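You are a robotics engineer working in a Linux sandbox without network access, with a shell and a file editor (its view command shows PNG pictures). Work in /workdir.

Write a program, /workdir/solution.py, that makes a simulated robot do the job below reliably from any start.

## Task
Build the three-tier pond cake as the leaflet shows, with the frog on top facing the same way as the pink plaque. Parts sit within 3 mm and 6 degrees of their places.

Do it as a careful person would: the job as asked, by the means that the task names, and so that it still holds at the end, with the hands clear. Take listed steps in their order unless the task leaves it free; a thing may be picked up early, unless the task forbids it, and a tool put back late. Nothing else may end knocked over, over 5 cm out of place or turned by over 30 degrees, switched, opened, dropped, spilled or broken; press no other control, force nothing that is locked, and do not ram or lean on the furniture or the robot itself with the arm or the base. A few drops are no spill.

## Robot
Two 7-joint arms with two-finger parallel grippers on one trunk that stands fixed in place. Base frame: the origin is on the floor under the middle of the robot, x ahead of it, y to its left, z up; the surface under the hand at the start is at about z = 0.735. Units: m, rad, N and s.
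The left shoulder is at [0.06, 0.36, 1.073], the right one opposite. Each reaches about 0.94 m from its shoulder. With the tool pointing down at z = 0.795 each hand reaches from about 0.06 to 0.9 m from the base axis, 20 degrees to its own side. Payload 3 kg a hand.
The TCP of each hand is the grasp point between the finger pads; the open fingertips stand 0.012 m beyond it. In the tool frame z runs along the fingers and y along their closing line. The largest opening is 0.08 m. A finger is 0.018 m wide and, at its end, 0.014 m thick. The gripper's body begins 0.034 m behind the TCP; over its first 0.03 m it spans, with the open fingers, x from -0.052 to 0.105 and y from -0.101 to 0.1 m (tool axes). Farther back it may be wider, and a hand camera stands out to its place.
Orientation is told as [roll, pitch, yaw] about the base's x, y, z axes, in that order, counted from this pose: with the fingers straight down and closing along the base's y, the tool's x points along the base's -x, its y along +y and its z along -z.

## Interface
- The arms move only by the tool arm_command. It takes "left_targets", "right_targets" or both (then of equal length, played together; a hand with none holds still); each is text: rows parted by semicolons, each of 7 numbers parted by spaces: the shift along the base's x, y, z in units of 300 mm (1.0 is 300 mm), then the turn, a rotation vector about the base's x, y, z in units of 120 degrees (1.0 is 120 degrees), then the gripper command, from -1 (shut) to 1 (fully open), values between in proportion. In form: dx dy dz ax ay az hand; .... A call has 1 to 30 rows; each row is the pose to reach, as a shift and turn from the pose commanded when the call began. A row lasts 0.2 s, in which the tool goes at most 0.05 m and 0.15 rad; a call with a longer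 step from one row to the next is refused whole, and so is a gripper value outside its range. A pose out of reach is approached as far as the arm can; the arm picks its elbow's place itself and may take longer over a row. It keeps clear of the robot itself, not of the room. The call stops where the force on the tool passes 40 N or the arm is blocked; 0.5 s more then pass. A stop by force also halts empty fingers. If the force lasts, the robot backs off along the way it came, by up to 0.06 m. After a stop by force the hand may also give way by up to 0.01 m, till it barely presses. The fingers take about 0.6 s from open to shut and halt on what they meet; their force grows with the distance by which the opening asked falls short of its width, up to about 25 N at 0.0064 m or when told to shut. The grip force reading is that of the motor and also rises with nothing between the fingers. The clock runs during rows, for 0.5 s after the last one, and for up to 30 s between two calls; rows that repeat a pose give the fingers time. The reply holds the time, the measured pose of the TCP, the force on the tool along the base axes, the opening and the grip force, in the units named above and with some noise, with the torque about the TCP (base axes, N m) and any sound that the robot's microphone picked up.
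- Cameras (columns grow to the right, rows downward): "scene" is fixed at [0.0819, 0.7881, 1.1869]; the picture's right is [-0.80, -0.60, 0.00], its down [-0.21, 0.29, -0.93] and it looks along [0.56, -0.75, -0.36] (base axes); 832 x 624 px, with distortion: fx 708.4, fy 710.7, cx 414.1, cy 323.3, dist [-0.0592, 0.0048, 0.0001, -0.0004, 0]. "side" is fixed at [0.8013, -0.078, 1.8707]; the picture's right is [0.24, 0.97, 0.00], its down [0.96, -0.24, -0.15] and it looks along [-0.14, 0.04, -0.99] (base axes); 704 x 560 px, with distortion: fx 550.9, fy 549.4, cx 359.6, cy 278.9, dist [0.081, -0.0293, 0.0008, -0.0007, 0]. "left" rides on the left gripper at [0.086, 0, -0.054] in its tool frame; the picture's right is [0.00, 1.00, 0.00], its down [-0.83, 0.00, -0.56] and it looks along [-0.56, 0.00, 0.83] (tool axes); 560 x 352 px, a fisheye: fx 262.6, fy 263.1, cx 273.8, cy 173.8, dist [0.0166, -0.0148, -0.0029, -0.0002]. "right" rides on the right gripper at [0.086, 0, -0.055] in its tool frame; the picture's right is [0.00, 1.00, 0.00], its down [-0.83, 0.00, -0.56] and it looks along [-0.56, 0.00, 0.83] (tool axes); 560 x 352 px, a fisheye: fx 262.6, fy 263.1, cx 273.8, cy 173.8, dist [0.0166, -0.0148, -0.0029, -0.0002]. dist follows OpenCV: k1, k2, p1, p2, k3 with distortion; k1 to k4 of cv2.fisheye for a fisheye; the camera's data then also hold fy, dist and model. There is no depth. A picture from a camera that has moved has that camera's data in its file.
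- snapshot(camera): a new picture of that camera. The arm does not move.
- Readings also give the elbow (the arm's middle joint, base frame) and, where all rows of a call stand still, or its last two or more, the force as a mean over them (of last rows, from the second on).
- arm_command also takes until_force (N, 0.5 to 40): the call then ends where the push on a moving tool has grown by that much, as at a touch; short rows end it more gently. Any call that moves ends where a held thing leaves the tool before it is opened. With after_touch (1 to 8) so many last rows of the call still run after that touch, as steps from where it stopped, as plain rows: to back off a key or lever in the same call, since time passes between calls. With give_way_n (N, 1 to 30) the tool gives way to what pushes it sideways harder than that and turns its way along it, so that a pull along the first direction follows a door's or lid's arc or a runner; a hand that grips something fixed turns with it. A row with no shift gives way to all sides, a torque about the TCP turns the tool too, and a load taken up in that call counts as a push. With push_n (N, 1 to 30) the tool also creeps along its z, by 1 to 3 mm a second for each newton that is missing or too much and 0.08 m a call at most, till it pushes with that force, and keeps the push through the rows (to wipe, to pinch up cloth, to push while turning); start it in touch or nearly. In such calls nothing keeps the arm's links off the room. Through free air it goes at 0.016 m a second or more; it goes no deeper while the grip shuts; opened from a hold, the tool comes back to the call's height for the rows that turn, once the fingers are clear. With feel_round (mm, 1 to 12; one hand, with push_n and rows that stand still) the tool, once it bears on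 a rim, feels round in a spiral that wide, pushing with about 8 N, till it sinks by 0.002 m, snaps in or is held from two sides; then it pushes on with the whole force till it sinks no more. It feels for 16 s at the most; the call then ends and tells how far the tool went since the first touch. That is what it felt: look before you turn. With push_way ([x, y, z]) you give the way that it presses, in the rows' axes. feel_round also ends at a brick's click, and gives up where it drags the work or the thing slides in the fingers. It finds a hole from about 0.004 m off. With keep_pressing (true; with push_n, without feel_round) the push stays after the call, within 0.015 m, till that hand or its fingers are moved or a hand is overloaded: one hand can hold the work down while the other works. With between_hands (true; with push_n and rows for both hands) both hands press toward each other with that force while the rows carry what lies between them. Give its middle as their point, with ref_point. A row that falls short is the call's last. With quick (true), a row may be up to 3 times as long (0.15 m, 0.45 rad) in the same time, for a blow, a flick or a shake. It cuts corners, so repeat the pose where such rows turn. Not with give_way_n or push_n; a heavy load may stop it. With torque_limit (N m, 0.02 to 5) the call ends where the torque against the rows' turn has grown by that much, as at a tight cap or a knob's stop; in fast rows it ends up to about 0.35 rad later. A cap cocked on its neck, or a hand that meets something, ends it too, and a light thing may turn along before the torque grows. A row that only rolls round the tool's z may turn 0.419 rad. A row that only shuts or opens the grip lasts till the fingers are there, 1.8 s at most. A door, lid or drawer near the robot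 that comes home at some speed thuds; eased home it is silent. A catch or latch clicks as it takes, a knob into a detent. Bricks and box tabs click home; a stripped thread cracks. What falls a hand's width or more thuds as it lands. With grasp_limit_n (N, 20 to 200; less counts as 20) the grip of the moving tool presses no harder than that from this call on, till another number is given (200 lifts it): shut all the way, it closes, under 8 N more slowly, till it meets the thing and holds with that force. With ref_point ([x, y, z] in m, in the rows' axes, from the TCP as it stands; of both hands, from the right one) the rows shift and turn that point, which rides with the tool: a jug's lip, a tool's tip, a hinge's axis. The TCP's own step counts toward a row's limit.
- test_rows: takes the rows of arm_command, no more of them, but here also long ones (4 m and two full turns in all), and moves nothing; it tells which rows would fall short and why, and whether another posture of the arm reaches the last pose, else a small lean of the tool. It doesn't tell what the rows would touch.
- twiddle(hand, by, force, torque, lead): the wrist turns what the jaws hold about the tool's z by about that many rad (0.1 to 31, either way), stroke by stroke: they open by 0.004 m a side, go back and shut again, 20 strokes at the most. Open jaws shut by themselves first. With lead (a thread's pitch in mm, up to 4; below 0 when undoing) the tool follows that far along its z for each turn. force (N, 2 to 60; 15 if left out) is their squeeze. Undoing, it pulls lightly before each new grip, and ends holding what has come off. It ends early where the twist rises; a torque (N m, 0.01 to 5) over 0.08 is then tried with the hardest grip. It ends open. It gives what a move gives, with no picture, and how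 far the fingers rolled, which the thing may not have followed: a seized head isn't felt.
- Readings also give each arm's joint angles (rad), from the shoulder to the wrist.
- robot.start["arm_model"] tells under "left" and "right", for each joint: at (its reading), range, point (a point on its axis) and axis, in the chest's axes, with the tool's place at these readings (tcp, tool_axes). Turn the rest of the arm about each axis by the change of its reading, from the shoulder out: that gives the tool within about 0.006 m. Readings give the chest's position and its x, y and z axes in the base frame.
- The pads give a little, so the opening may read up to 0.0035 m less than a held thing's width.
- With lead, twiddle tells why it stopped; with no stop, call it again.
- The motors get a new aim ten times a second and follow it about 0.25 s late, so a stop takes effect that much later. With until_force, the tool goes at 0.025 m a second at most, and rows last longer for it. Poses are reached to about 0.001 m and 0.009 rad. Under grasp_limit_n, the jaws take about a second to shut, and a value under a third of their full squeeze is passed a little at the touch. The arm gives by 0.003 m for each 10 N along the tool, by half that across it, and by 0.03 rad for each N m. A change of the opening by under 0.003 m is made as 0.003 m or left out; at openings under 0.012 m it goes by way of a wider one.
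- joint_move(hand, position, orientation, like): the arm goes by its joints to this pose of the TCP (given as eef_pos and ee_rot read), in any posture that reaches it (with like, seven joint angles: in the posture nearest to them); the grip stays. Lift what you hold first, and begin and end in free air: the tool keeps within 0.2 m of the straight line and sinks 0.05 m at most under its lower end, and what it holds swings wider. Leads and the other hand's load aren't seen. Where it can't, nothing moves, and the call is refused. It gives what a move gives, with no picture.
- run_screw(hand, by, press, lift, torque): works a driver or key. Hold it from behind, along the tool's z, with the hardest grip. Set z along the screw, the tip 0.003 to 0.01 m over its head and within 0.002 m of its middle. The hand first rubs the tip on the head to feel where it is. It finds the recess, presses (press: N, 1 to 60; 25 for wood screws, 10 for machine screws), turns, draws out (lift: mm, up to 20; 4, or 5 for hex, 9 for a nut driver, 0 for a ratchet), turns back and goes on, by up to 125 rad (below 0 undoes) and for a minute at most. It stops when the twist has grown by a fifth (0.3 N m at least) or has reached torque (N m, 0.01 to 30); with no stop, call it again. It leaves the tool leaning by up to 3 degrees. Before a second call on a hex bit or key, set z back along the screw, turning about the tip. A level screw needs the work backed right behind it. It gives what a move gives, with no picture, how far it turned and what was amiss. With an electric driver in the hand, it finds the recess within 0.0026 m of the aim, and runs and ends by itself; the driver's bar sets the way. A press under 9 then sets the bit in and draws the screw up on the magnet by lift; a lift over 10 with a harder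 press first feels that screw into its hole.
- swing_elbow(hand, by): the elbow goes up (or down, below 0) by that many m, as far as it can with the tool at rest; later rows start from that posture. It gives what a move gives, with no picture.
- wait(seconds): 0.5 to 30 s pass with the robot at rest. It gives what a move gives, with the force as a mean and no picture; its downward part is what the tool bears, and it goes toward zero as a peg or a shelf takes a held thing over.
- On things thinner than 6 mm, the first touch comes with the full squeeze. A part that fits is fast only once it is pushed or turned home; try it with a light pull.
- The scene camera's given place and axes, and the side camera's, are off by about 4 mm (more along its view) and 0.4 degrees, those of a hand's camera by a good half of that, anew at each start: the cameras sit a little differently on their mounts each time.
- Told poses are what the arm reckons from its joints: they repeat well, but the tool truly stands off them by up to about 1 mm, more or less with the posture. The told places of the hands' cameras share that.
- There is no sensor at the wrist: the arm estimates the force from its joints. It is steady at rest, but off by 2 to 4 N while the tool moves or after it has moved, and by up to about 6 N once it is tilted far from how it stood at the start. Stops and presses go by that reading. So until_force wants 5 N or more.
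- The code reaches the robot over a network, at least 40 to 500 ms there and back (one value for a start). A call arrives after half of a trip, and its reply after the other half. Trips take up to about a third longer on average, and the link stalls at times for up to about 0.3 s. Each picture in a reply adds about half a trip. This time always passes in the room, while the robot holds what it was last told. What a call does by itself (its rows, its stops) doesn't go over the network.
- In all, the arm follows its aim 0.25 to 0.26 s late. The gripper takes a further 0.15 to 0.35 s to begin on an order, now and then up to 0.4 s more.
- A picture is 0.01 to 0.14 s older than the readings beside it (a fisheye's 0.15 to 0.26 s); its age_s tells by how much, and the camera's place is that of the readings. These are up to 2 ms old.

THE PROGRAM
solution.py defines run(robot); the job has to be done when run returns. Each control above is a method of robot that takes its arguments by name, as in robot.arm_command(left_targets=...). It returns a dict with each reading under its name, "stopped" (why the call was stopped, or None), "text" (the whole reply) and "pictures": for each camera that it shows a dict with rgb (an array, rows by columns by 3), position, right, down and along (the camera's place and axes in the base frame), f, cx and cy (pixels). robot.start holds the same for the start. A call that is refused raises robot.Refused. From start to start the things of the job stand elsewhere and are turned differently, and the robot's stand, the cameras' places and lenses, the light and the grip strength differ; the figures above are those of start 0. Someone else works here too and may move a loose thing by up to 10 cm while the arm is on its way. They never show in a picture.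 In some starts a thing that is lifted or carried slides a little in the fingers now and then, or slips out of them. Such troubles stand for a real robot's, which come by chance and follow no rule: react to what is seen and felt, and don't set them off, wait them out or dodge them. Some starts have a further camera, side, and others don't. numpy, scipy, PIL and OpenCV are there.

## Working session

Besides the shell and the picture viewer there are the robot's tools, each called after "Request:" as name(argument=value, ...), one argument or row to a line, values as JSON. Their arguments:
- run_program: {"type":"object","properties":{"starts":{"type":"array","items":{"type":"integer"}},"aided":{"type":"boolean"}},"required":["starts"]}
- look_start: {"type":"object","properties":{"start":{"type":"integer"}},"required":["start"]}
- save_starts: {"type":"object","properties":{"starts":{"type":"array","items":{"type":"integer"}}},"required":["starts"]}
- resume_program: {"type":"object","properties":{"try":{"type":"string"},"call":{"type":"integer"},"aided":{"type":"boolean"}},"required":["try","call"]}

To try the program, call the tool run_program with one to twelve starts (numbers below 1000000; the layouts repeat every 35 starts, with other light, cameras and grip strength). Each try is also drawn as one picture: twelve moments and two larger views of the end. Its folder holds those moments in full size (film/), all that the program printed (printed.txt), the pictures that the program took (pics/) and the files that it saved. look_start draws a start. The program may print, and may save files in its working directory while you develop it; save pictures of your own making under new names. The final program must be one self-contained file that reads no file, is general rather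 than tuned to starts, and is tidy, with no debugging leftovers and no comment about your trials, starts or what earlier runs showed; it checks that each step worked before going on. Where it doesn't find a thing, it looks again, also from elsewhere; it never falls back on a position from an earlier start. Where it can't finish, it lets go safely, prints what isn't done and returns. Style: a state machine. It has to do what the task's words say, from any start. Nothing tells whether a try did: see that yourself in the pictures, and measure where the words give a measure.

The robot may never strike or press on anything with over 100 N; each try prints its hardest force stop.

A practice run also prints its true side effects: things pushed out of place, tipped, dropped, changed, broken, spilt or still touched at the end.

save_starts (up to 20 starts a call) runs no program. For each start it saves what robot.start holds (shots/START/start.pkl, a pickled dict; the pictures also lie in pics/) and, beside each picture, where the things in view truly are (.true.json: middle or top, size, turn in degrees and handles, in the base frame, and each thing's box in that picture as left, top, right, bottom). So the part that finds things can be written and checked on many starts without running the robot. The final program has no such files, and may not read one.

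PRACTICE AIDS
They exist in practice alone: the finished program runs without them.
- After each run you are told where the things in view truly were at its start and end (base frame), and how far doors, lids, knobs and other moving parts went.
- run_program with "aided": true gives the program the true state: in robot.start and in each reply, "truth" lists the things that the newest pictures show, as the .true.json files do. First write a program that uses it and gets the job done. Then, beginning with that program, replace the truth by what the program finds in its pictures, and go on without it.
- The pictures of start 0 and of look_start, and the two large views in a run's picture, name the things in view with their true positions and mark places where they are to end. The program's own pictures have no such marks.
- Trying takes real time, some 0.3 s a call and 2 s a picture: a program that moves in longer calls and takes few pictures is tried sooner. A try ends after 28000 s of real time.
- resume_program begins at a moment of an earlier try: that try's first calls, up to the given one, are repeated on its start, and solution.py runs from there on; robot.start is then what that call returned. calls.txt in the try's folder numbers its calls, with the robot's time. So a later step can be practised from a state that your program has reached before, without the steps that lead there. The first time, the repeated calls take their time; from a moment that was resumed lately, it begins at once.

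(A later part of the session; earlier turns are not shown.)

```bash
cd /workdir; cat src/h_plan.py
```

```text
# ---------------------------------------------------------------- room to move

# The hand in its tool frame.
FINGER = Shape([block((-9, 9), (0, 14), (-6, 12)), block((-10, 10), (4, 20), (-16, -6)),
                block((-11, 11), (8, 26), (-34, -16))]).surface(5 * MM)
PALM = Shape([block((-22, 22), (-102, 102), (-110, -34)), block((-52, -22), (-25, 25), (-82, -43)),
              block((75, 112), (-15, 15), (-82, -50)), block((22, 80), (-8, 8), (-105, -65))]).surface(9 * MM)
CUFF = Shape([drum(50, -170, -105), block((-25, 25), (-95, 95), (-170, -105))]).surface(18 * MM)
CAMERA = np.array([0.086, 0, -0.054])
CAMERA_SIGHT = np.array([-np.sin(22 * DEG), 0, np.cos(22 * DEG)])
TRUNK_X = 0.178
PARKED = {"left": frame((0.38, 0.50, 1.12), tool_axes(0, 0)), "right": frame((0.40, -0.36, 1.12), tool_axes(0, 0))}
OTHER = dict(zip(HANDS, HANDS[::-1]))
BALL_RADII = np.array([0.06, 0.065, 0.06, 0.05, 0.065, 0.065, 0.13])


def fingers(opening):
    one = FINGER + (0, opening / 2, 0)
    return np.r_[one, one * (1, -1, 1)]


def arm_balls(hand, links):
    """The middles of the balls that cover an arm from its wrist to its elbow."""
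    along, outward = links.fore_axes[..., 0], SIDE[hand] * links.fore_axes[..., 1]
    return np.stack([links.flange, links.wrist, links.wrist + 0.07 * outward, links.wrist + 0.06 * outward - 0.12 * along,
                     (2 * links.wrist + links.elbow) / 3, (links.wrist + 2 * links.elbow) / 3, links.elbow], -2)


def outer_points(hand, links):
    """Points along the whole of an arm and its hand."""
    return np.concatenate([arm_balls(hand, links), apply(links.tool, grid([0.02], [-0.07, 0.07], [-0.06])[0, :, 0])], -2)


def blocked_sight(terrain, eyes, point):
    """From which of these eyes something stands in the way to the point."""
    line = point + np.linspace(0.1, 0.9, 24)[:, None] * (eyes[..., None, :] - point)
    return (line[..., 2] < terrain.top(line)).any(-1)


class Space:
    """The room that an arm has while the other is parked. Only the fingers may come near the target."""

    def __init__(self, hand, terrain, target=None):
        self.hand, self.others = hand, terrain
        self.terrain = terrain.with_things([target]) if target else terrain
        other = OTHER[hand]
        self.parked = outer_points(other, links_at(other, angles_for(other, PARKED[other])[0]))

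    def _arm_clear(self, angles, margin=0.022):
        links = links_at(self.hand, angles)
        balls = arm_balls(self.hand, links)
        clear = (balls[:, :3, 0] > TRUNK_X + margin).all(1)
        for ball, radius in zip(balls.swapaxes(0, 1), BALL_RADII):
            clear &= ball[:, 2] - radius > self.terrain.top(ball, radius + margin)
        apart = np.linalg.norm(outer_points(self.hand, links)[:, :, None] - self.parked, axis=-1)
        return clear & (apart.min((1, 2)) > 0.15 + margin)

    def hand_clear(self, tools, opening, beside=0.0):
        """Which of the tool frames leave the hand its least gaps to all things, and so much more beside them."""
        clear = np.ones(len(tools), bool)
        for terrain, points, radius, height in ((self.others, fingers(opening), 2 * MM, 1.2 * MM),
                                                (self.terrain, CUFF, 14 * MM, 8 * MM), (self.terrain, PALM, 6 * MM, 3 * MM)):
            clear[clear] = terrain.under(apply(tools[clear], points), radius + beside, height)
        return clear

    def rate(self, tools, opening, watched=None):
        """How awkward each tool frame is for working at the watched point; infinite where it won't do."""
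        angles, fit = angles_for(self.hand, tools)
        if fit.any():
            fit[fit] = self._arm_clear(angles[fit])
            fit[fit] = self.hand_clear(tools[fit], opening)
        costs = np.full(len(tools), np.inf)
        if fit.any():
            tools, angles = tools[fit], angles[fit]
            raised, reached = angles_for(self.hand, shifted(tools, UP * 0.12))
            reached &= (abs(raised - angles).max(1) < 0.9) & self._arm_clear(raised)
            _, rise, dip, roll, bend, twist = angles.T
            posture = (0.2 * abs(roll) + 0.05 * abs(twist) + 0.5 * (bend < 0.5) + 3 * np.maximum(0.7 - rise - dip, 0)
                       + 4 * np.maximum(-SIDE[self.hand] * tools[:, 1, 3] - 0.1, 0))
            cramped = sum(cost * ~self.hand_clear(tools, opening, beside * MM) for beside, cost in ((2, 1.5), (6, 0.4), (12, 0.4)))
            eyes = apply(tools, CAMERA[None])[:, 0] + UP * HOVER
            blind = 0 if watched is None else 2 * blocked_sight(self.others, eyes, watched)
            costs[fit] = np.where(reached, posture + cramped + blind, np.inf)
        return costs

    def passable(self, first, last, opening, load):
        """Whether the arm's joints may go straight from the first angles to the last, with these points in the hand."""
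        angles = np.linspace(first, last, int(abs(last - first).max() / 0.05) + 3)
        tools = links_at(self.hand, angles).tool
        return (self._arm_clear(angles, 0.01).all() and self.hand_clear(tools, opening, -CELL).all()
                and self.terrain.low.under(apply(tools, np.r_[load, fingers(opening), PALM]), 18 * MM, 15 * MM).all())

    def route(self, start, goal, opening, load):
        """The arm's angles along a way from over the start to over the goal."""
        for bends in ((0, 0), (0, 1), (1, 0), (1, 1), (2, 2)):
            for rise in (0, 0.03, 0.06, 0.1, 0.14, 0.19, 0.25, 0.32):
                level = min(start[2, 3], goal[2, 3]) + rise
                ends = [at_height(end, max(end[2, 3], level)) for end in (start, goal)]
                ways = [self._inward(end)[:bend + 1] for end, bend in zip(ends, bends)]
                angles, reached = angles_for(self.hand, np.array(ways[0] + ways[1][:2][::-1]))
                if reached[1:].all() and all(self.passable(*leg, opening, load) for leg in zip(angles, angles[1:])):
                    return ends, angles
        raise NoWay(f"there is no free way for the {self.hand} arm")

    def _inward(self, tool):
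        """The tool frame, one that is drawn toward the middle of the arm's range, and that middle."""
        middle = frame((0.5, SIDE[self.hand] * 0.22, 1.08), tool_axes(0, 0))
        return [tool, shifted(tool, 0.12 * unit((middle - tool)[:3, 3] * (1, 1, 0))), middle]


# ---------------------------------------------------------------- plans

YAWS = np.arange(24) * 15 * DEG
SPINS = frame(rotation=euler("Z", YAWS))
TILTS = np.array([0, -12, 12, -24, 22, 29, -36, 36, -44, 42, -50, -56]) * DEG
VIEW_TILTS = np.array([0, -15, 15, 28]) * DEG
HOVER = 0.045
SHALLOW = 0.006
MOST_SET_DOWNS = 3
GRIP_PLAYS = (0.012, 0.006)
SKEWS = np.array([0, 15, -15, 30, -30, 45, -45, 90]) * DEG


@dataclass
class Move:
    """Taking a part with the tool at one frame and letting it go at another: at a seat, or on the table."""
    cost: float
    hand: str
    part: Thing
    pick: np.ndarray
    place: np.ndarray
    opening: float
    seat: Seat = None
    changes: int = 0         # how often its place has been planned anew with the part in the hand


def tilt_cost(tilt):
    return abs(tilt) * (1.5 if tilt > 0 else 1.0)


def grips(part, skew):
    """The width between the jaws, and the ways to take the part: where along its axis, and how far short of it."""
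    kind = part.kind
    low, high = kind.body
    if abs(skew) > 1:
        return high, [(high / 2, 0)]
    if part.upright:
        return kind.width, [(kind.grip, 0), (max(kind.grip, high - 0.011), SHALLOW)]
    if part.lying and not skew:
        return kind.width, [(kind.grip, 0), (low + 0.008, 0)]
    return kind.width * np.cos(skew) + (high - low) * abs(np.sin(skew)), [((low + high) / 2, 0)]


def picks(space, part, skews=(0,)):
    """Batches of tool frames round the part, with their costs and the opening. A skew grips a lying part askew."""
    axis = part.pose[:3, 2]
    if part.lying:
        bearings = bearing_of(axis) + np.array([[0], [np.pi]])
    else:
        bearings = [YAWS + bearing_of(part.pose[:3, 0] if part.kind.keyed else part.middle - SHOULDERS[space.hand])]
    for tilt, skew, yaws in itertools.product(TILTS, skews if part.lying else (0,), bearings):
        width, ways = grips(part, skew)
        lowest = space.others.top(part.middle) + 0.012 * np.cos(tilt) + 0.009 * abs(np.sin(tilt)) + 2 * MM
        for (place, short), play in itertools.product(ways, GRIP_PLAYS):
            point = part.pose[:3, 3] + axis * place
            tools = frame(np.r_[point[:2], max(point[2], lowest)], tool_axes(yaws + skew, tilt)) @ frame(-UP * short)
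            costs = space.rate(tools, width + play, part.middle + UP * part.kind.width / 2)
            if width + play <= WIDE and np.isfinite(costs).any():
                yield tools, costs + tilt_cost(tilt) + 2 * abs(skew) + 200 * (GRIP_PLAYS[0] - play + short), width + play
                break


def follow(tool, planned, part):
    """The tool frame moved along with a part from its planned pose to its present one."""
    column = 2 if part.lying else 0
    before, after = (bearing_of(thing.pose[:3, column]) for thing in (planned, part))
    rotation = turn(UP * (after - before) * (part.lying or part.kind.keyed))
    return frame(part.middle + rotation @ (tool[:3, 3] - planned.middle), rotation @ tool[:3, :3])


def centred(grip, kind):
    """A part's pose in the tool's frame once the jaws have pushed its axis into their middle plane."""
    axis, point = grip[:3, 2], grip[:3, 3] + kind.grip * grip[:3, 2]
    rotation = turn(np.cross(axis, unit(axis * (1, 0, 1)))) @ grip[:3, :3]
    return frame(point * (1, 0, 1) - kind.grip * rotation[:, 2], rotation)


def seat_places(space, seat, goal, hold, opening):
    """The tool's frames, and their costs, that put a part held like this into its seat, for each turn of it."""
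    tools = goal @ SPINS @ hold
    return tools, space.rate(tools, opening, goal[:3, 3] + UP * (seat.kind.pin + 4 * MM))


def allowed_turns(kind):
    """Which of the 24 turns of a part leave it right for its seat."""
    return np.cos(2 * np.pi * YAWS / kind.repeat) > 0.9999 if kind.keyed else np.ones(len(YAWS), bool)


class Planner:
    """Chooses grips, places and viewpoints. The luck in its choices keeps it from repeating a plan that has failed."""

    def __init__(self, world, arms, luck=0.0, seed=0):
        self.world, self.arms, self.luck, self.random = world, arms, luck, np.random.default_rng(seed)

    def _spaces(self, part, but):
        terrain = self.world.terrain(but=[but])
        return [Space(hand, terrain, part) for hand in HANDS]

    def _extra(self, hand, shape):
        return self.luck * self.random.random(shape) + 0.2 * self.arms[hand].at(PARKED[hand], 0.01, 0.1)

    def direct(self, part, seats, stands_for=None):
        """For each of these seats to which the part can go straight, the best move."""
        best = {}
        for space in self._spaces(part, stands_for or part):
            for tools, costs, opening in picks(space, part):
                hold = np.linalg.inv(part.pose) @ tools[0]
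                allowed = allowed_turns(part.kind)[np.arange(len(YAWS)) - np.arange(len(tools))[:, None]]
                for seat in seats:
                    least = best[seat].cost if seat in best else np.inf
                    if hold[2, 2] < -0.35 and costs.min() < least:
                        places, place_costs = seat_places(space, seat, self.world.seat_pose(seat), hold, opening)
                        total = np.where(allowed, costs[:, None] + place_costs + self._extra(space.hand, allowed.shape), np.inf)
                        pick, place = np.unravel_index(total.argmin(), total.shape)
                        if total[pick, place] < least:
                            best[seat] = Move(total[pick, place], space.hand, part, tools[pick], places[place], opening, seat)
        return best

    def free_spots(self, part):
        """The roomiest spots of the table."""
        points = map_points(2)
        bare = self.world.terrain(but=[part]).top(points) < TABLE_Z + 1 * MM
        room = ndimage.distance_transform_edt(bare) * 2 * CELL
        handy = np.minimum(room, 0.1) - 0.2 * np.hypot(points[..., 0] - 0.55, abs(points[..., 1]) - 0.25)
        usable = self.world.over_table(points, 0.025 + part.kind.footprint) & (room > 0.008 + part.kind.footprint)
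        return list(itertools.islice(peaks((handy + 1) * usable, points, 0.07, 0), 10))

    @staticmethod
    def set_downs(space, kind, grip, opening, spots):
        """Ways to put a part, held like this, on the table: cost, tool frame and the part as it will rest."""
        upright = np.arctan2(-grip[0, 2], -grip[2, 2])
        tilts = wrap(upright + np.array([0, 90, -90, 77, -77, 103, -103, 180]) * DEG) if abs(grip[1, 2]) < 0.9 else TILTS[:3]
        for spot, tilt in itertools.product(spots, tilts[abs(tilts) < 70 * DEG]):
            tools = frame(rotation=tool_axes(YAWS[::2], tilt))
            pose = tools[0] @ grip
            if 0.27 < abs(pose[2, 2]) < 0.99 or not kind.topples and pose[2, 2] < 0.99:
                continue
            low = min(apply(pose, kind.shape.hull)[:, 2].min() + kind.fringe * (abs(pose[2, 2]) < 0.5),
                      apply(tools[0], fingers(opening))[:, 2].min() - 2 * MM)
            middles = apply(tools @ grip, UP[None] * np.mean(kind.body))[:, 0]
            tools = shifted(tools, spot - middles * (1, 1, 0) - UP * low)
            costs = space.rate(tools, opening, spot + UP * 0.02) + tilt_cost(tilt)
            for index in np.argsort(costs)[:np.isfinite(costs).sum()]:
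                yield costs[index], tools[index], at_rest(Thing(kind, tools[index] @ grip))

    def onward(self, move, tool, seats):
        """A new end for a move whose part is held by the tool at this frame: one of the seats, or else the table."""
        part, hold = move.part, np.linalg.inv(move.part.pose) @ tool
        space, move = Space(move.hand, self.world.terrain(but=[part])), replace(move, changes=move.changes + 1)
        for seat in seats if hold[2, 2] < -0.35 else ():
            places, costs = seat_places(space, seat, self.world.seat_pose(seat), hold, move.opening)
            costs = np.where(allowed_turns(part.kind), costs + self._extra(move.hand, len(costs)), np.inf)
            if np.isfinite(costs).any():
                return replace(move, place=places[costs.argmin()], seat=seat)
        spots = self.random.permutation(self.free_spots(part)) if move.changes > 2 else self.free_spots(part)
        return next((replace(move, place=place, seat=None)
                     for _, place, _ in self.set_downs(space, part.kind, np.linalg.inv(hold), move.opening, spots)), None)

    def _table_moves(self, part):
        """Moves that put the part on a free spot, each with the part as it will rest there."""
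        spots = self.free_spots(part)
        options = [(costs.min(), space, tools[costs.argmin()], opening) for space in self._spaces(part, part)
                   for tools, costs, opening in picks(space, part, SKEWS)]
        options.sort(key=lambda option: option[0] + self._extra(option[1].hand, ()))
        for pick_cost, space, pick, opening in options:
            grip = np.linalg.inv(pick) @ part.pose
            for cost, place, rested in self.set_downs(Space(space.hand, space.others), part.kind, grip, opening, spots):
                yield Move(pick_cost + cost, space.hand, part, pick, place, opening), rested

    def by_the_rack(self, part, seats):
        """A move that stands a lying part up in a hole from where it can go straight to a seat, or None."""
        world = self.world
        moves = sorted(self.direct(part, world.free_holes(part.kind)).values(), key=lambda move: move.cost) if part.lying else ()
        return next((move for move in moves if self.direct(Thing(part.kind, world.seat_pose(move.seat)), seats, part)), None)

    def by_the_table(self, part, seats):
        """A move to the table from where the part can go straight to one of the seats, or None."""
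        tried, found = [], []
        for move, rested in self._table_moves(part):
            if not rested.upside_down and not any(alike(rested, other, 0.02, 25 * DEG) for other in tried):
                tried.append(rested)
                onward = [other.cost for other in self.direct(rested, seats, stands_for=part).values()]
                found += [(move.cost + min(onward) + rested.upright, move)] if onward else []
            if len(found) > 3 or len(tried) > 40:
                break
        return min(found, key=lambda item: item[0])[1] if found else None

    def aside(self, part):
        """A move of the part to a free spot elsewhere, or None. If it can be helped, it won't be upside down there."""
        spare = None
        for move, rested in self._table_moves(part):
            if gap(rested.middle, part.middle) > 0.06 or part.upside_down and not rested.upside_down:
                if not rested.upside_down:
                    return move
                spare = spare or move
        return spare

    def _shared_out(self, parts, seats):
        """The direct moves with which most of the parts get a seat each; the nearest seats are left for the others."""
        options = [self.direct(part, [seat for seat in seats if seat.kind is part.kind]) for part in parts]
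        spare = [100 + 100 * self.world.seat_pose(seat)[0, 3] for seat in seats]
        costs = [[moves[seat].cost if seat in moves else cost + 100 * (seat.kind is not part.kind)
                  for seat, cost in zip(seats, spare)] for part, moves in zip(parts, options)]
        pairs = zip(*linear_sum_assignment(np.reshape(costs, (len(parts), len(seats)))))
        return [options[row][seats[column]] for row, column in pairs if costs[row][column] < 100]

    def _detour(self, part, seats):
        """A first move for a part that can't go straight to any of the seats, or None."""
        seats = [seat for seat in seats if seat.kind is part.kind]
        move = self.by_the_rack(part, seats) or self.by_the_table(part, seats)
        if not move and part.lying:
            move = self.by_the_table(part, self.world.rack_seats(part.kind))
        return move or (self.aside(part) if part.upside_down else None)

    def _gets_boxed_in(self, part):
        """Whether no hand will get at the part where it is, once the cake has grown."""
        world = self.world
        step = next(seat.step for seat in world.seats if seat.kind is part.kind)
        built = [Thing(seat.kind, world.seat_pose(seat)) for seat in world.seats if seat.step <= step]
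        terrain = world.furniture.with_things([world.cake, world.racks, world.leaflet] + built)
        return not any(next(picks(Space(hand, terrain, part), part, SKEWS), None) for hand in HANDS)

    def rescue(self):
        """A move that takes a part away from the cake's side while that is still possible, or None."""
        near = [part for kind in PARTS for part in self.world.loose(kind) if part.set_downs < MOST_SET_DOWNS
                and part.pose[2, 3] < TABLE_Z + 0.04 and gap(part.middle, self.world.cake.middle) < 0.3]
        return next(filter(None, (self.aside(part) for part in near if self._gets_boxed_in(part))), None)

    def next_move(self, seats):
        """A move toward filling one of these seats. The hardest go first, while the cake has most room."""
        parts = [part for kind in PARTS if any(seat.kind is kind for seat in seats) for part in self.world.loose(kind)]
        moves = self._shared_out(parts, seats)
        stuck = [part for part in parts if all(move.part is not part for move in moves)]
        for part in stuck:
            if not (part.upright and moves) and part.set_downs < 2 * MOST_SET_DOWNS and (move := self._detour(part, seats)):
                return move
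        if moves:
            return max(moves, key=lambda move: move.cost + 5 * (not move.part.upright) - 4 * self._extra(move.hand, ()))
        others = [other for kind in PARTS for other in self.world.loose(kind) if other not in parts]
        near = [other for other in others if any(gap(other.middle, part.middle) < 0.2 for part in parts)]
        near.sort(key=lambda other: min(gap(other.middle, part.middle) for part in parts))
        fresh = sorted((part for part in parts + near if part.set_downs < MOST_SET_DOWNS), key=lambda part: part.set_downs)
        return next(filter(None, map(self.aside, fresh)), None)

    def viewpoint(self, point, distance, terrain, sights, hands=HANDS, yaw=None, tilts=VIEW_TILTS):
        """The hand and the tool frame from which to look at a point from about this distance, or None."""
        yaws, tilts, farther, askance = grid(YAWS, tilts, [1, 1.15, 1.3], [0, -0.45, 0.45]).reshape(-1, 4).T
        axes = tool_axes(yaws, tilts)
        eyes = point - (distance * farther)[:, None] * unit(axes @ CAMERA_SIGHT + askance[:, None] * axes[..., 1])
        tools, best = frame(eyes - axes @ CAMERA, axes), (np.inf, None)
        hidden = np.any([blocked_sight(sights, eyes, point + shift) for shift in square(0.01, 0.01)[::2]], 0)
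        for hand in hands:
            turned = abs(wrap(yaws - (yaw_of(self.arms[hand].tool) + np.pi if yaw is None else yaw)))
            costs = (abs(tilts) * 2 + (farther - 1) * 5 + abs(askance) * 6 + turned * (0.2 if yaw is None else 1.5)
                     + 3 * self._extra(hand, len(tools)) + np.where(hidden, np.inf, 0) + 4 * max(-SIDE[hand] * point[1], 0))
            space = Space(hand, terrain)
            for some in np.array_split(np.argsort(costs), 24):
                if costs[some[0]] < best[0]:
                    total = costs[some] + space.rate(tools[some], WIDE)
                    best = min(best, (total.min(), (hand, tools[some[total.argmin()]])), key=lambda item: item[0])
        return best[1]
```

```bash
cd /workdir; cat src/i_job.py
```

```text
# ---------------------------------------------------------------- the job

# Where the hands look from at first, and where they look from next if that doesn't show all.
OVERVIEWS = (((0.42, 0.26), (0.42, -0.33)), ((0.56, 0.14), (0.56, -0.22)), ((0.36, 0.14), (0.36, -0.22)))
# The rounds of a search: the rows and columns of its raster over the table, and the distance to look from.
SEARCHES = ((2, 4, 0.27), (6, 12, 0.24), (7, 14, 0.16))
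# Where to try again when a pin has met the rim: millimetres along and across the camera's view.
PECKS = ((0, 0), (0, 0), (-2, 0), (2, 0), (-4, 0), (0, 2), (0, -2), (4, 0), (-2.5, 2.5), (-2.5, -2.5), (2.5, 2.5), (2.5, -2.5))
# The middle tier has four feet, so that its turn (in degrees) is tried as well.
TIER_PECKS = ((0, 0, 0), *((*at, spin) for at in PECKS[1:4] + PECKS[5:7] for spin in (0, -2.5, 2.5)), (0, 0, -5), (0, 0, 5))
# A camera less than this far over a surface does not show the holes in it.
GRAZING = 0.025
MOST_SETBACKS, MOST_PLANS = 25, 120


class Job:
    """The state machine. Each state is a method that returns the next one."""

    def __init__(self, robot):
        self.robot = robot
        self.arms = {hand: Arm(robot, hand) for hand in HANDS}
        self.arm = self.arms["left"]
        self.world = self.move = None
        self.grip = self.firm = None     # a held part's pose in the tool's frame, and the direction in which that is sure
        self.clues = []                  # where parts were last known to be before they went missing
        self.plans = self.setbacks = self.setbacks_in_a_row = self.pecks = 0

    def run(self):
        state = self.orient
        while state:
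            try:
                state = state()
            except (Trouble, ValueError, self.robot.Refused) as trouble:
                print(f"Setback: {trouble}")
                self.setbacks += 1
                self.setbacks_in_a_row += 1
                state = self.recover if self.setbacks <= MOST_SETBACKS + 3 else self.report

    # ---- what the states have in common

    @property
    def planner(self):
        return Planner(self.world, self.arms, 0.6 * self.setbacks_in_a_row, self.setbacks)

    def travel(self, hand, goal, terrain, opening=None):
        """Parks the other arm, then takes this one up, across and down to the goal."""
        if not self.arms[OTHER[hand]].at(PARKED[OTHER[hand]], 0.02, 0.2):
            self._follow_route(OTHER[hand], PARKED[OTHER[hand]], terrain, None)
        self._follow_route(hand, goal, terrain, opening)

    def _follow_route(self, hand, goal, terrain, opening):
        arm = self.arm = self.arms[hand]
        loaded = self.grip is not None and hand == self.move.hand
        load = apply(self.grip, self.move.part.kind.shape.hull) if loaded else np.zeros((0, 3))
        opening = None if loaded else opening
        if not arm.at(goal, 0.01, 0.2):
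            (start, _), angles = Space(hand, terrain).route(arm.tool, goal, max(arm.opening, opening or 0), load)
            arm.go(start)
            for leg in zip(angles, angles[1:]):
                arm.swing(*leg)
        if opening and abs(opening - arm.asked) > 1 * MM:
            arm.set_jaws(opening)
        arm.go(goal)

    def look_at(self, point, distance, but=(), **wishes):
        """A list with a new view of the point from about this distance; empty if no camera gets there."""
        terrain = self.world.terrain_unseen(self.carried)
        found = self.planner.viewpoint(point, distance, terrain, self.world.terrain([*but, *self.carried]), **wishes)
        if not found:
            return []
        try:
            self.travel(*found, terrain, WIDE)
        except NoWay:
            return []
        return [self.arm.look()]

    def checked(self, view):
        """The view, provided that it shows the cake where it is known to be."""
        if view.eye[2] > self.world.rim(self.world.seats[0]) + GRAZING and self.world.lacks(view, self.world.cake):
            raise Trouble("the cake is not where it was")
        return view

    @property
    def carried(self):
        return [] if self.grip is None else [self.move.part]

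    def lose(self, part):
        print(f"The {part.kind.name} is not where it should be.")
        self.clues.append(part.middle)
        self.setbacks_in_a_row += 1
        self.world.forget(part)
        return self.survey

    def held(self):
        """The held part, at its present pose."""
        self.move.part.pose = self.arm.tool @ self.grip
        if self.arm.opening < 0.3 * self.move.part.kind.width:
            raise Trouble(f"the {self.move.part.kind.name} has slipped out")
        return self.move.part

    def over_seat(self, height):
        """The tool frame that holds the part's foot so high over the rim of its seat."""
        goal = self.world.in_seat(self.move.seat, self.move.place @ self.grip)
        return shifted(goal @ np.linalg.inv(self.grip), UP * (self.move.part.kind.pin + height))

    # ---- finding things

    def orient(self):
        """Finds the cake, the racks and the leaflet from high up."""
        views = []
        for places in OVERVIEWS:
            for arm, (x, y) in zip(self.arms.values(), places):
                arm.jump(angles_for(arm.hand, frame((x, y, 1.12), tool_axes(0, 0)))[0])
                views.append(arm.look())
            cake = find_cake(views)
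            racks = cake and find_fixture(views, RACKS, cake.pose[:3, 3] + (0, -0.285, 0), [0], 0.05)
            leaflet = racks and find_fixture(views, LEAFLET, racks.pose[:3, 3] + (0.19, 0.03, 0), np.arange(-20, 21, 4) * DEG, 0.05)
            if leaflet:
                self.world = World(cake, racks, leaflet)
                return self.calibrate
        raise Trouble("the cake, the racks and the leaflet are not all in sight")

    def calibrate(self):
        """Looks at the cake from all round, which tells how it stands and how the cameras sit on the hands."""
        cake = self.world.cake
        views = [view for hand in HANDS for yaw in (60, -30, -130)
                 for view in self.look_at(cake.pose[:3, 3] + UP * 0.075, 0.175, hands=[hand], yaw=SIDE[hand] * yaw * DEG)]
        if len(views) > 3:
            pose, mounts = calibrate(views, CAKE.shape, turn_cake(views[::2], cake.pose))
            if all(judge([view], CAKE.shape, pose).quality > CAKE.least for view in views):
                cake.pose = pose
                for hand, arm in self.arms.items():
                    arm.camera = arm.camera @ mounts[hand]
                return self.survey
        self.world = None
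        raise Trouble("the close views of the cake don't agree")

    def survey(self):
        """Looks for the parts that are missing: first where they were last, then ever more closely all over the table."""
        world, views = self.world, []
        clues = [np.r_[clue[:2], world.floor().top(clue)] for clue in self.clues]
        rounds = [(clues, 0.22)] * bool(clues) + [(world.raster(rows, columns), far) for rows, columns, far in SEARCHES]
        for points, distance in rounds:
            if not any(map(world.missing, PARTS)):
                break
            for point in points:
                if not world.clear_views(views, point, 1.2 * distance if len(points) > 10 else 0.8 * distance):
                    views += map(self.checked, self.look_at(point + UP * 0.02, distance))
            if not world.parts:
                world.refit_fixtures(views)
            for kind in filter(world.missing, PARTS):
                for spot in world.spots(views, kind):
                    if world.missing(kind) and not world.taken(spot) and (part := self._examine(views, kind, spot)):
                        world.parts.append(part)
        self.clues = []
        return self.plan

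    def _examine(self, views, kind, spot):
        """The part at a spot, or None. A doubtful match counts if a close look from another side bears it out."""
        world, first, yaw = self.world, None, None
        for view in world.clear_views(views, spot, kind.sight, kind.grip)[:1]:
            match = world.identify(view, kind, spot)
            if match.quality < 0.55 * kind.least:
                return None
            spot = np.r_[Thing(kind, match.pose).middle[:2], spot[2]]
            match = max(match, world.identify(view, kind, spot), key=lambda match: match.quality)
            first, yaw = Thing(kind, match.pose), yaw_of(view.tool) + np.pi / 2
            if match.quality > 1.25 * kind.least:
                return first
        for view in self.look_at(spot + UP * 0.025, 0.13 if kind.topples else 0.2, yaw=yaw):
            views.append(view)
            match = world.identify(view, kind, spot)
            if match.quality > kind.least:
                second = Thing(kind, match.pose)
                if match.quality > 1.25 * kind.least or first and alike(second, first, 4 * MM, 15 * DEG):
                    return second
        return None

    # ---- moving one part

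    def plan(self):
        seats = self.world.open_seats()
        self.plans += 1
        if not seats:
            return self.inspect if self.setbacks_in_a_row < 2 else self.finish
        planner = self.planner
        self.move = planner.rescue() or planner.next_move(seats) if self.plans < MOST_PLANS else None
        if not self.move:
            print(f"Step {seats[0].step} can't be done: a part is missing or can't be got at.")
            return self.finish
        return self.approach

    def approach(self):
        """Goes over the part and sees that it and its neighbours still lie as planned."""
        world, move, part = self.world, self.move, self.move.part
        self.travel(move.hand, shifted(move.pick, UP * HOVER), world.terrain(), move.opening)
        view, planned = self.checked(self.arm.look()), Thing(part.kind, part.pose)
        for other in () if self.setbacks_in_a_row else world.parts:
            if other not in [part] + world.seated() and gap(other.middle, part.middle) < 0.13 and world.lacks(view, other):
                return self.lose(other)
        views = [view] if world.shows(view, part) else self.look_at(part.middle, 0.15, but=[part])
        match = views and world.find_again(views[0], part)
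        if not match or match.quality < 0.8 * part.kind.least:
            return self.lose(part)
        part.pose = match.pose
        if not alike(part, planned, 5 * MM, 10 * DEG):
            return self.plan
        move.pick = follow(move.pick, planned, part)
        return self.grasp

    def grasp(self):
        """Lowers the open jaws round the part, looks once more and shuts them."""
        world, arm, move, part = self.world, self.arms[self.move.hand], self.move, self.move.part
        self.travel(move.hand, shifted(move.pick, UP * HOVER), world.terrain(), move.opening)
        if not arm.feel_to(move.pick, 9, 5 * MM):
            raise Trouble(f"the hand met something on its way down to the {part.kind.name}")
        arm.settle(move.pick)
        view = arm.look()
        if world.shows(view, part):
            match = world.confirm(view, part, 4 * MM)
            seen = Thing(part.kind, match.pose)
            if match.quality < 0.6 * part.kind.least or not alike(seen, part, 6 * MM, 15 * DEG):
                raise Trouble(f"the {part.kind.name} is not between the fingers")
            if not alike(seen, part, 2.5 * MM, 6 * DEG):
                arm.settle(follow(move.pick, part, seen))
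                part.pose = seen.pose
        arm.set_jaws(0)
        if arm.opening < 0.3 * part.kind.width or move.seat and abs(arm.opening - part.kind.width) > 6 * MM:
            raise Trouble(f"the jaws did not shut rightly on the {part.kind.name}")
        self.grip, self.firm = np.linalg.inv(arm.tool) @ part.pose, arm.tool[2, :3]
        if move.seat:
            self.grip = centred(self.grip, part.kind)
        return self.carry

    def carry(self):
        """Takes the part over its place: higher than all that sits on the cake, with the camera looking down on the seat."""
        world, move = self.world, self.move
        terrain, goal = world.terrain(but=[move.part]), shifted(move.place, UP * 0.02)
        if move.seat:
            rim, eye = world.rim(move.seat), apply(self.over_seat(0), CAMERA[None])[0, 2]
            tallest = terrain.top(world.cake.middle, 0.1) if move.seat.step else rim
            goal = self.over_seat(max(0.022, tallest + 0.01 - rim, rim + 2 * GRAZING - eye))
        self.travel(move.hand, goal, terrain)
        self.held()
        self.pecks = 0
        return self.align if move.seat else self.put_down

    def align(self):
        """Measures the part and its seat in one picture and brings the one just over the other."""
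        world, arm, move = self.world, self.arm, self.move
        for _ in range(4):
            view, part = arm.look(), self.held()
            match = find_in_hand(view, part, arm.tool[:3, :3] @ self.firm, world.things(but=[part]))
            if match.quality > 0.5 * part.kind.least:
                part.pose, self.grip = match.pose, np.linalg.inv(arm.tool) @ match.pose
            if view.eye[2] > world.rim(move.seat) + GRAZING and not world.refit(view, world.carrier(move.seat)):
                raise Trouble(f"the {move.seat.carrier.name} is not where it should be")
            goal = self.over_seat(4 * MM)
            if not Space(move.hand, world.terrain(but=[part])).hand_clear(self.over_seat(-part.kind.pin / 2)[None], move.opening)[0]:
                raise Trouble(f"the {part.kind.name} is held so that the hand would hit the cake")
            if arm.at(goal, 1.5 * MM, 0.03):
                break
            arm.go(at_height(goal, max(goal[2, 3], arm.tool[2, 3] - 0.003)))
            arm.go(at_height(goal, min(goal[2, 3] + 0.02, arm.tool[2, 3])))
            arm.settle(goal)
        return self.insert

    def insert(self):
        """Lowers the part by feel. On the rim it lifts it again, for another look or a try close by."""
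        arm, move, pin = self.arm, self.move, self.move.part.kind.pin
        pecks = TIER_PECKS if move.part.kind is MIDDLE_TIER else [(*at, 0) for at in PECKS]
        (along, across, spin), seat = pecks[self.pecks], self.world.seat_pose(move.seat)[:3, 3]
        aside = (along * np.cross(arm.tool[:3, 1], UP) + across * arm.tool[:3, 1]) * MM
        nudge = standing(*seat + aside, spin * DEG) @ frame(-seat)
        arm.settle(nudge @ self.over_seat(3 * MM))
        for _ in range(2):
            arm.feel_to(nudge @ self.over_seat(-pin - 1.5 * MM), 6, 2 * MM)
            left = self.held().pose[2, 3] - seat[2]
            if not 1.5 * MM < left < pin - 2 * MM:
                break
        if left < pin / 2:
            return self.release
        self.pecks += 1
        if abs(left - pin) > 2 * MM:
            self.grip = np.linalg.inv(arm.tool) @ shifted(move.part.pose, UP * (pin - left))
            self.firm = arm.tool[2, :3]
        arm.go(shifted(arm.tool, UP * 5 * MM))
        if self.pecks == len(pecks):
            raise Trouble(f"the {move.part.kind.name} does not go into its seat")
        return self.align if self.pecks % 7 == 1 else self.insert

    def put_down(self):
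        self.arm.feel_to(self.move.place, 6, 3 * MM)
        return self.release

    def release(self):
        arm, move, part = self.arm, self.move, self.held()
        arm.set_jaws(move.opening)
        self.grip = None
        part.pose = self.world.in_seat(move.seat, part.pose) if move.seat else at_rest(part).pose
        arm.go(shifted(arm.tool, UP * HOVER), 0.015)
        if move.seat and move.seat.step:
            return self.verify
        part.set_downs += 1
        return self.plan

    def verify(self):
        """Sees that the part has stayed in its seat."""
        world, seat, part = self.world, self.move.seat, self.move.part
        match = self._seen_seated(self.arm.look(), seat, part)
        if not match or not alike(Thing(part.kind, match.pose), part, SEATED_SHIFT, SEATED_TURN):
            for view in self.look_at(part.middle, 0.15, but=[part], yaw=yaw_of(self.arm.tool) + np.pi / 2):
                match = self._seen_seated(view, seat, part)
        if not match:
            return self.lose(part)
        part.pose = match.pose
        world.open_seats()
        if seat.part is not part:
            raise Trouble(f"the {part.kind.name} does not sit right")
        self.setbacks_in_a_row = 0
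        return self.plan

    def _seen_seated(self, view, seat, part):
        world = self.world
        if self.checked(view).eye[2] > world.rim(seat) + GRAZING:
            world.refit(view, world.carrier(seat))
        part.pose = world.in_seat(seat, part.pose)
        match = world.confirm(view, part, 4 * MM)
        return match if match.quality > 0.7 * part.kind.least and match.shown > 0.2 else None

    # ---- trouble, and the end

    def recover(self):
        """Lifts the hand clear, with the part if it still holds that."""
        arm = self.arm
        arm.rest()
        if not self.world:
            return self.orient
        if self.carried and arm.opening < 0.3 * self.move.part.kind.width:
            self.move.part.pose, self.grip = arm.tool @ self.grip, None
            self.lose(self.move.part)
        if not self.carried and arm.asked == 0:
            arm.set_jaws(self.move.opening)
        arm.go(at_height(arm.tool, max(arm.tool[2, 3], min(arm.tool[2, 3] + 0.06, 1.05))), 0.02)
        return self.relocate

    def relocate(self):
        """Sees from above where the cake stands now."""
        world, cake = self.world, self.world.cake
        if self.setbacks >= MOST_SETBACKS:
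            return self.replan if self.carried else self.finish
        views, tilts = [], [tilt_of(self.arm.tool)] if any(not part.kind.topples for part in self.carried) else VIEW_TILTS
        for yaw in (yaw_of(self.arm.tool) + np.pi, yaw_of(self.arm.tool) + np.pi / 2):
            views += self.look_at(cake.middle + UP * 0.1, 0.3, but=world.seated(), hands=[self.arm.hand], yaw=yaw, tilts=tilts)
            if self.carried:
                self.held()
            if not views or world.refit(views[0], cake) and not world.lacks(views[0], cake):
                break
        else:
            if not world.find_cake_again(views):
                raise Trouble("the cake is not in sight")
        return self.replan if self.carried else self.survey

    def replan(self):
        """Finds another end for the move: once more the same seat, else a hole of the racks, the table or what lies below."""
        world, arm, move, part = self.world, self.arm, self.move, self.held()
        seats = [move.seat] * (bool(move.seat) and move.changes < 1) + world.free_holes(part.kind) * (move.changes < 2)
        self.move = self.planner.onward(move, arm.tool, seats) if move.changes < 5 else None
        if self.move:
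            return self.carry
        self.move = replace(move, place=at_height(arm.tool, TABLE_Z + 0.014), seat=None)
        return self.put_down

    def inspect(self):
        """Looks the cake over from two sides, and closely at each part that seems to be gone."""
        world = self.world
        views = [view for hand in HANDS for view in self.look_at(
            world.cake.pose[:3, 3] + UP * 0.17, 0.2, but=world.seated(), hands=[hand], yaw=-SIDE[hand] * 90 * DEG)]
        for part in world.seated():
            if any(world.lacks(view, part) for view in views):
                if any(world.lacks(view, part) for view in self.look_at(part.middle, 0.15, but=[part])):
                    return self.lose(part)
        return self.finish

    def finish(self):
        if self.world:
            self.travel(self.arm.hand, PARKED[self.arm.hand], self.world.terrain_unseen())
        return self.report

    def report(self):
        empty = [f"{seat.kind.name} (step {seat.step})" for seat in self.world.seats if not seat.part] if self.world else ["all"]
        print("Not done: " + ", ".join(empty) + "." if empty else "The pond cake is built.")


def run(robot):
    Job(robot).run()
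```

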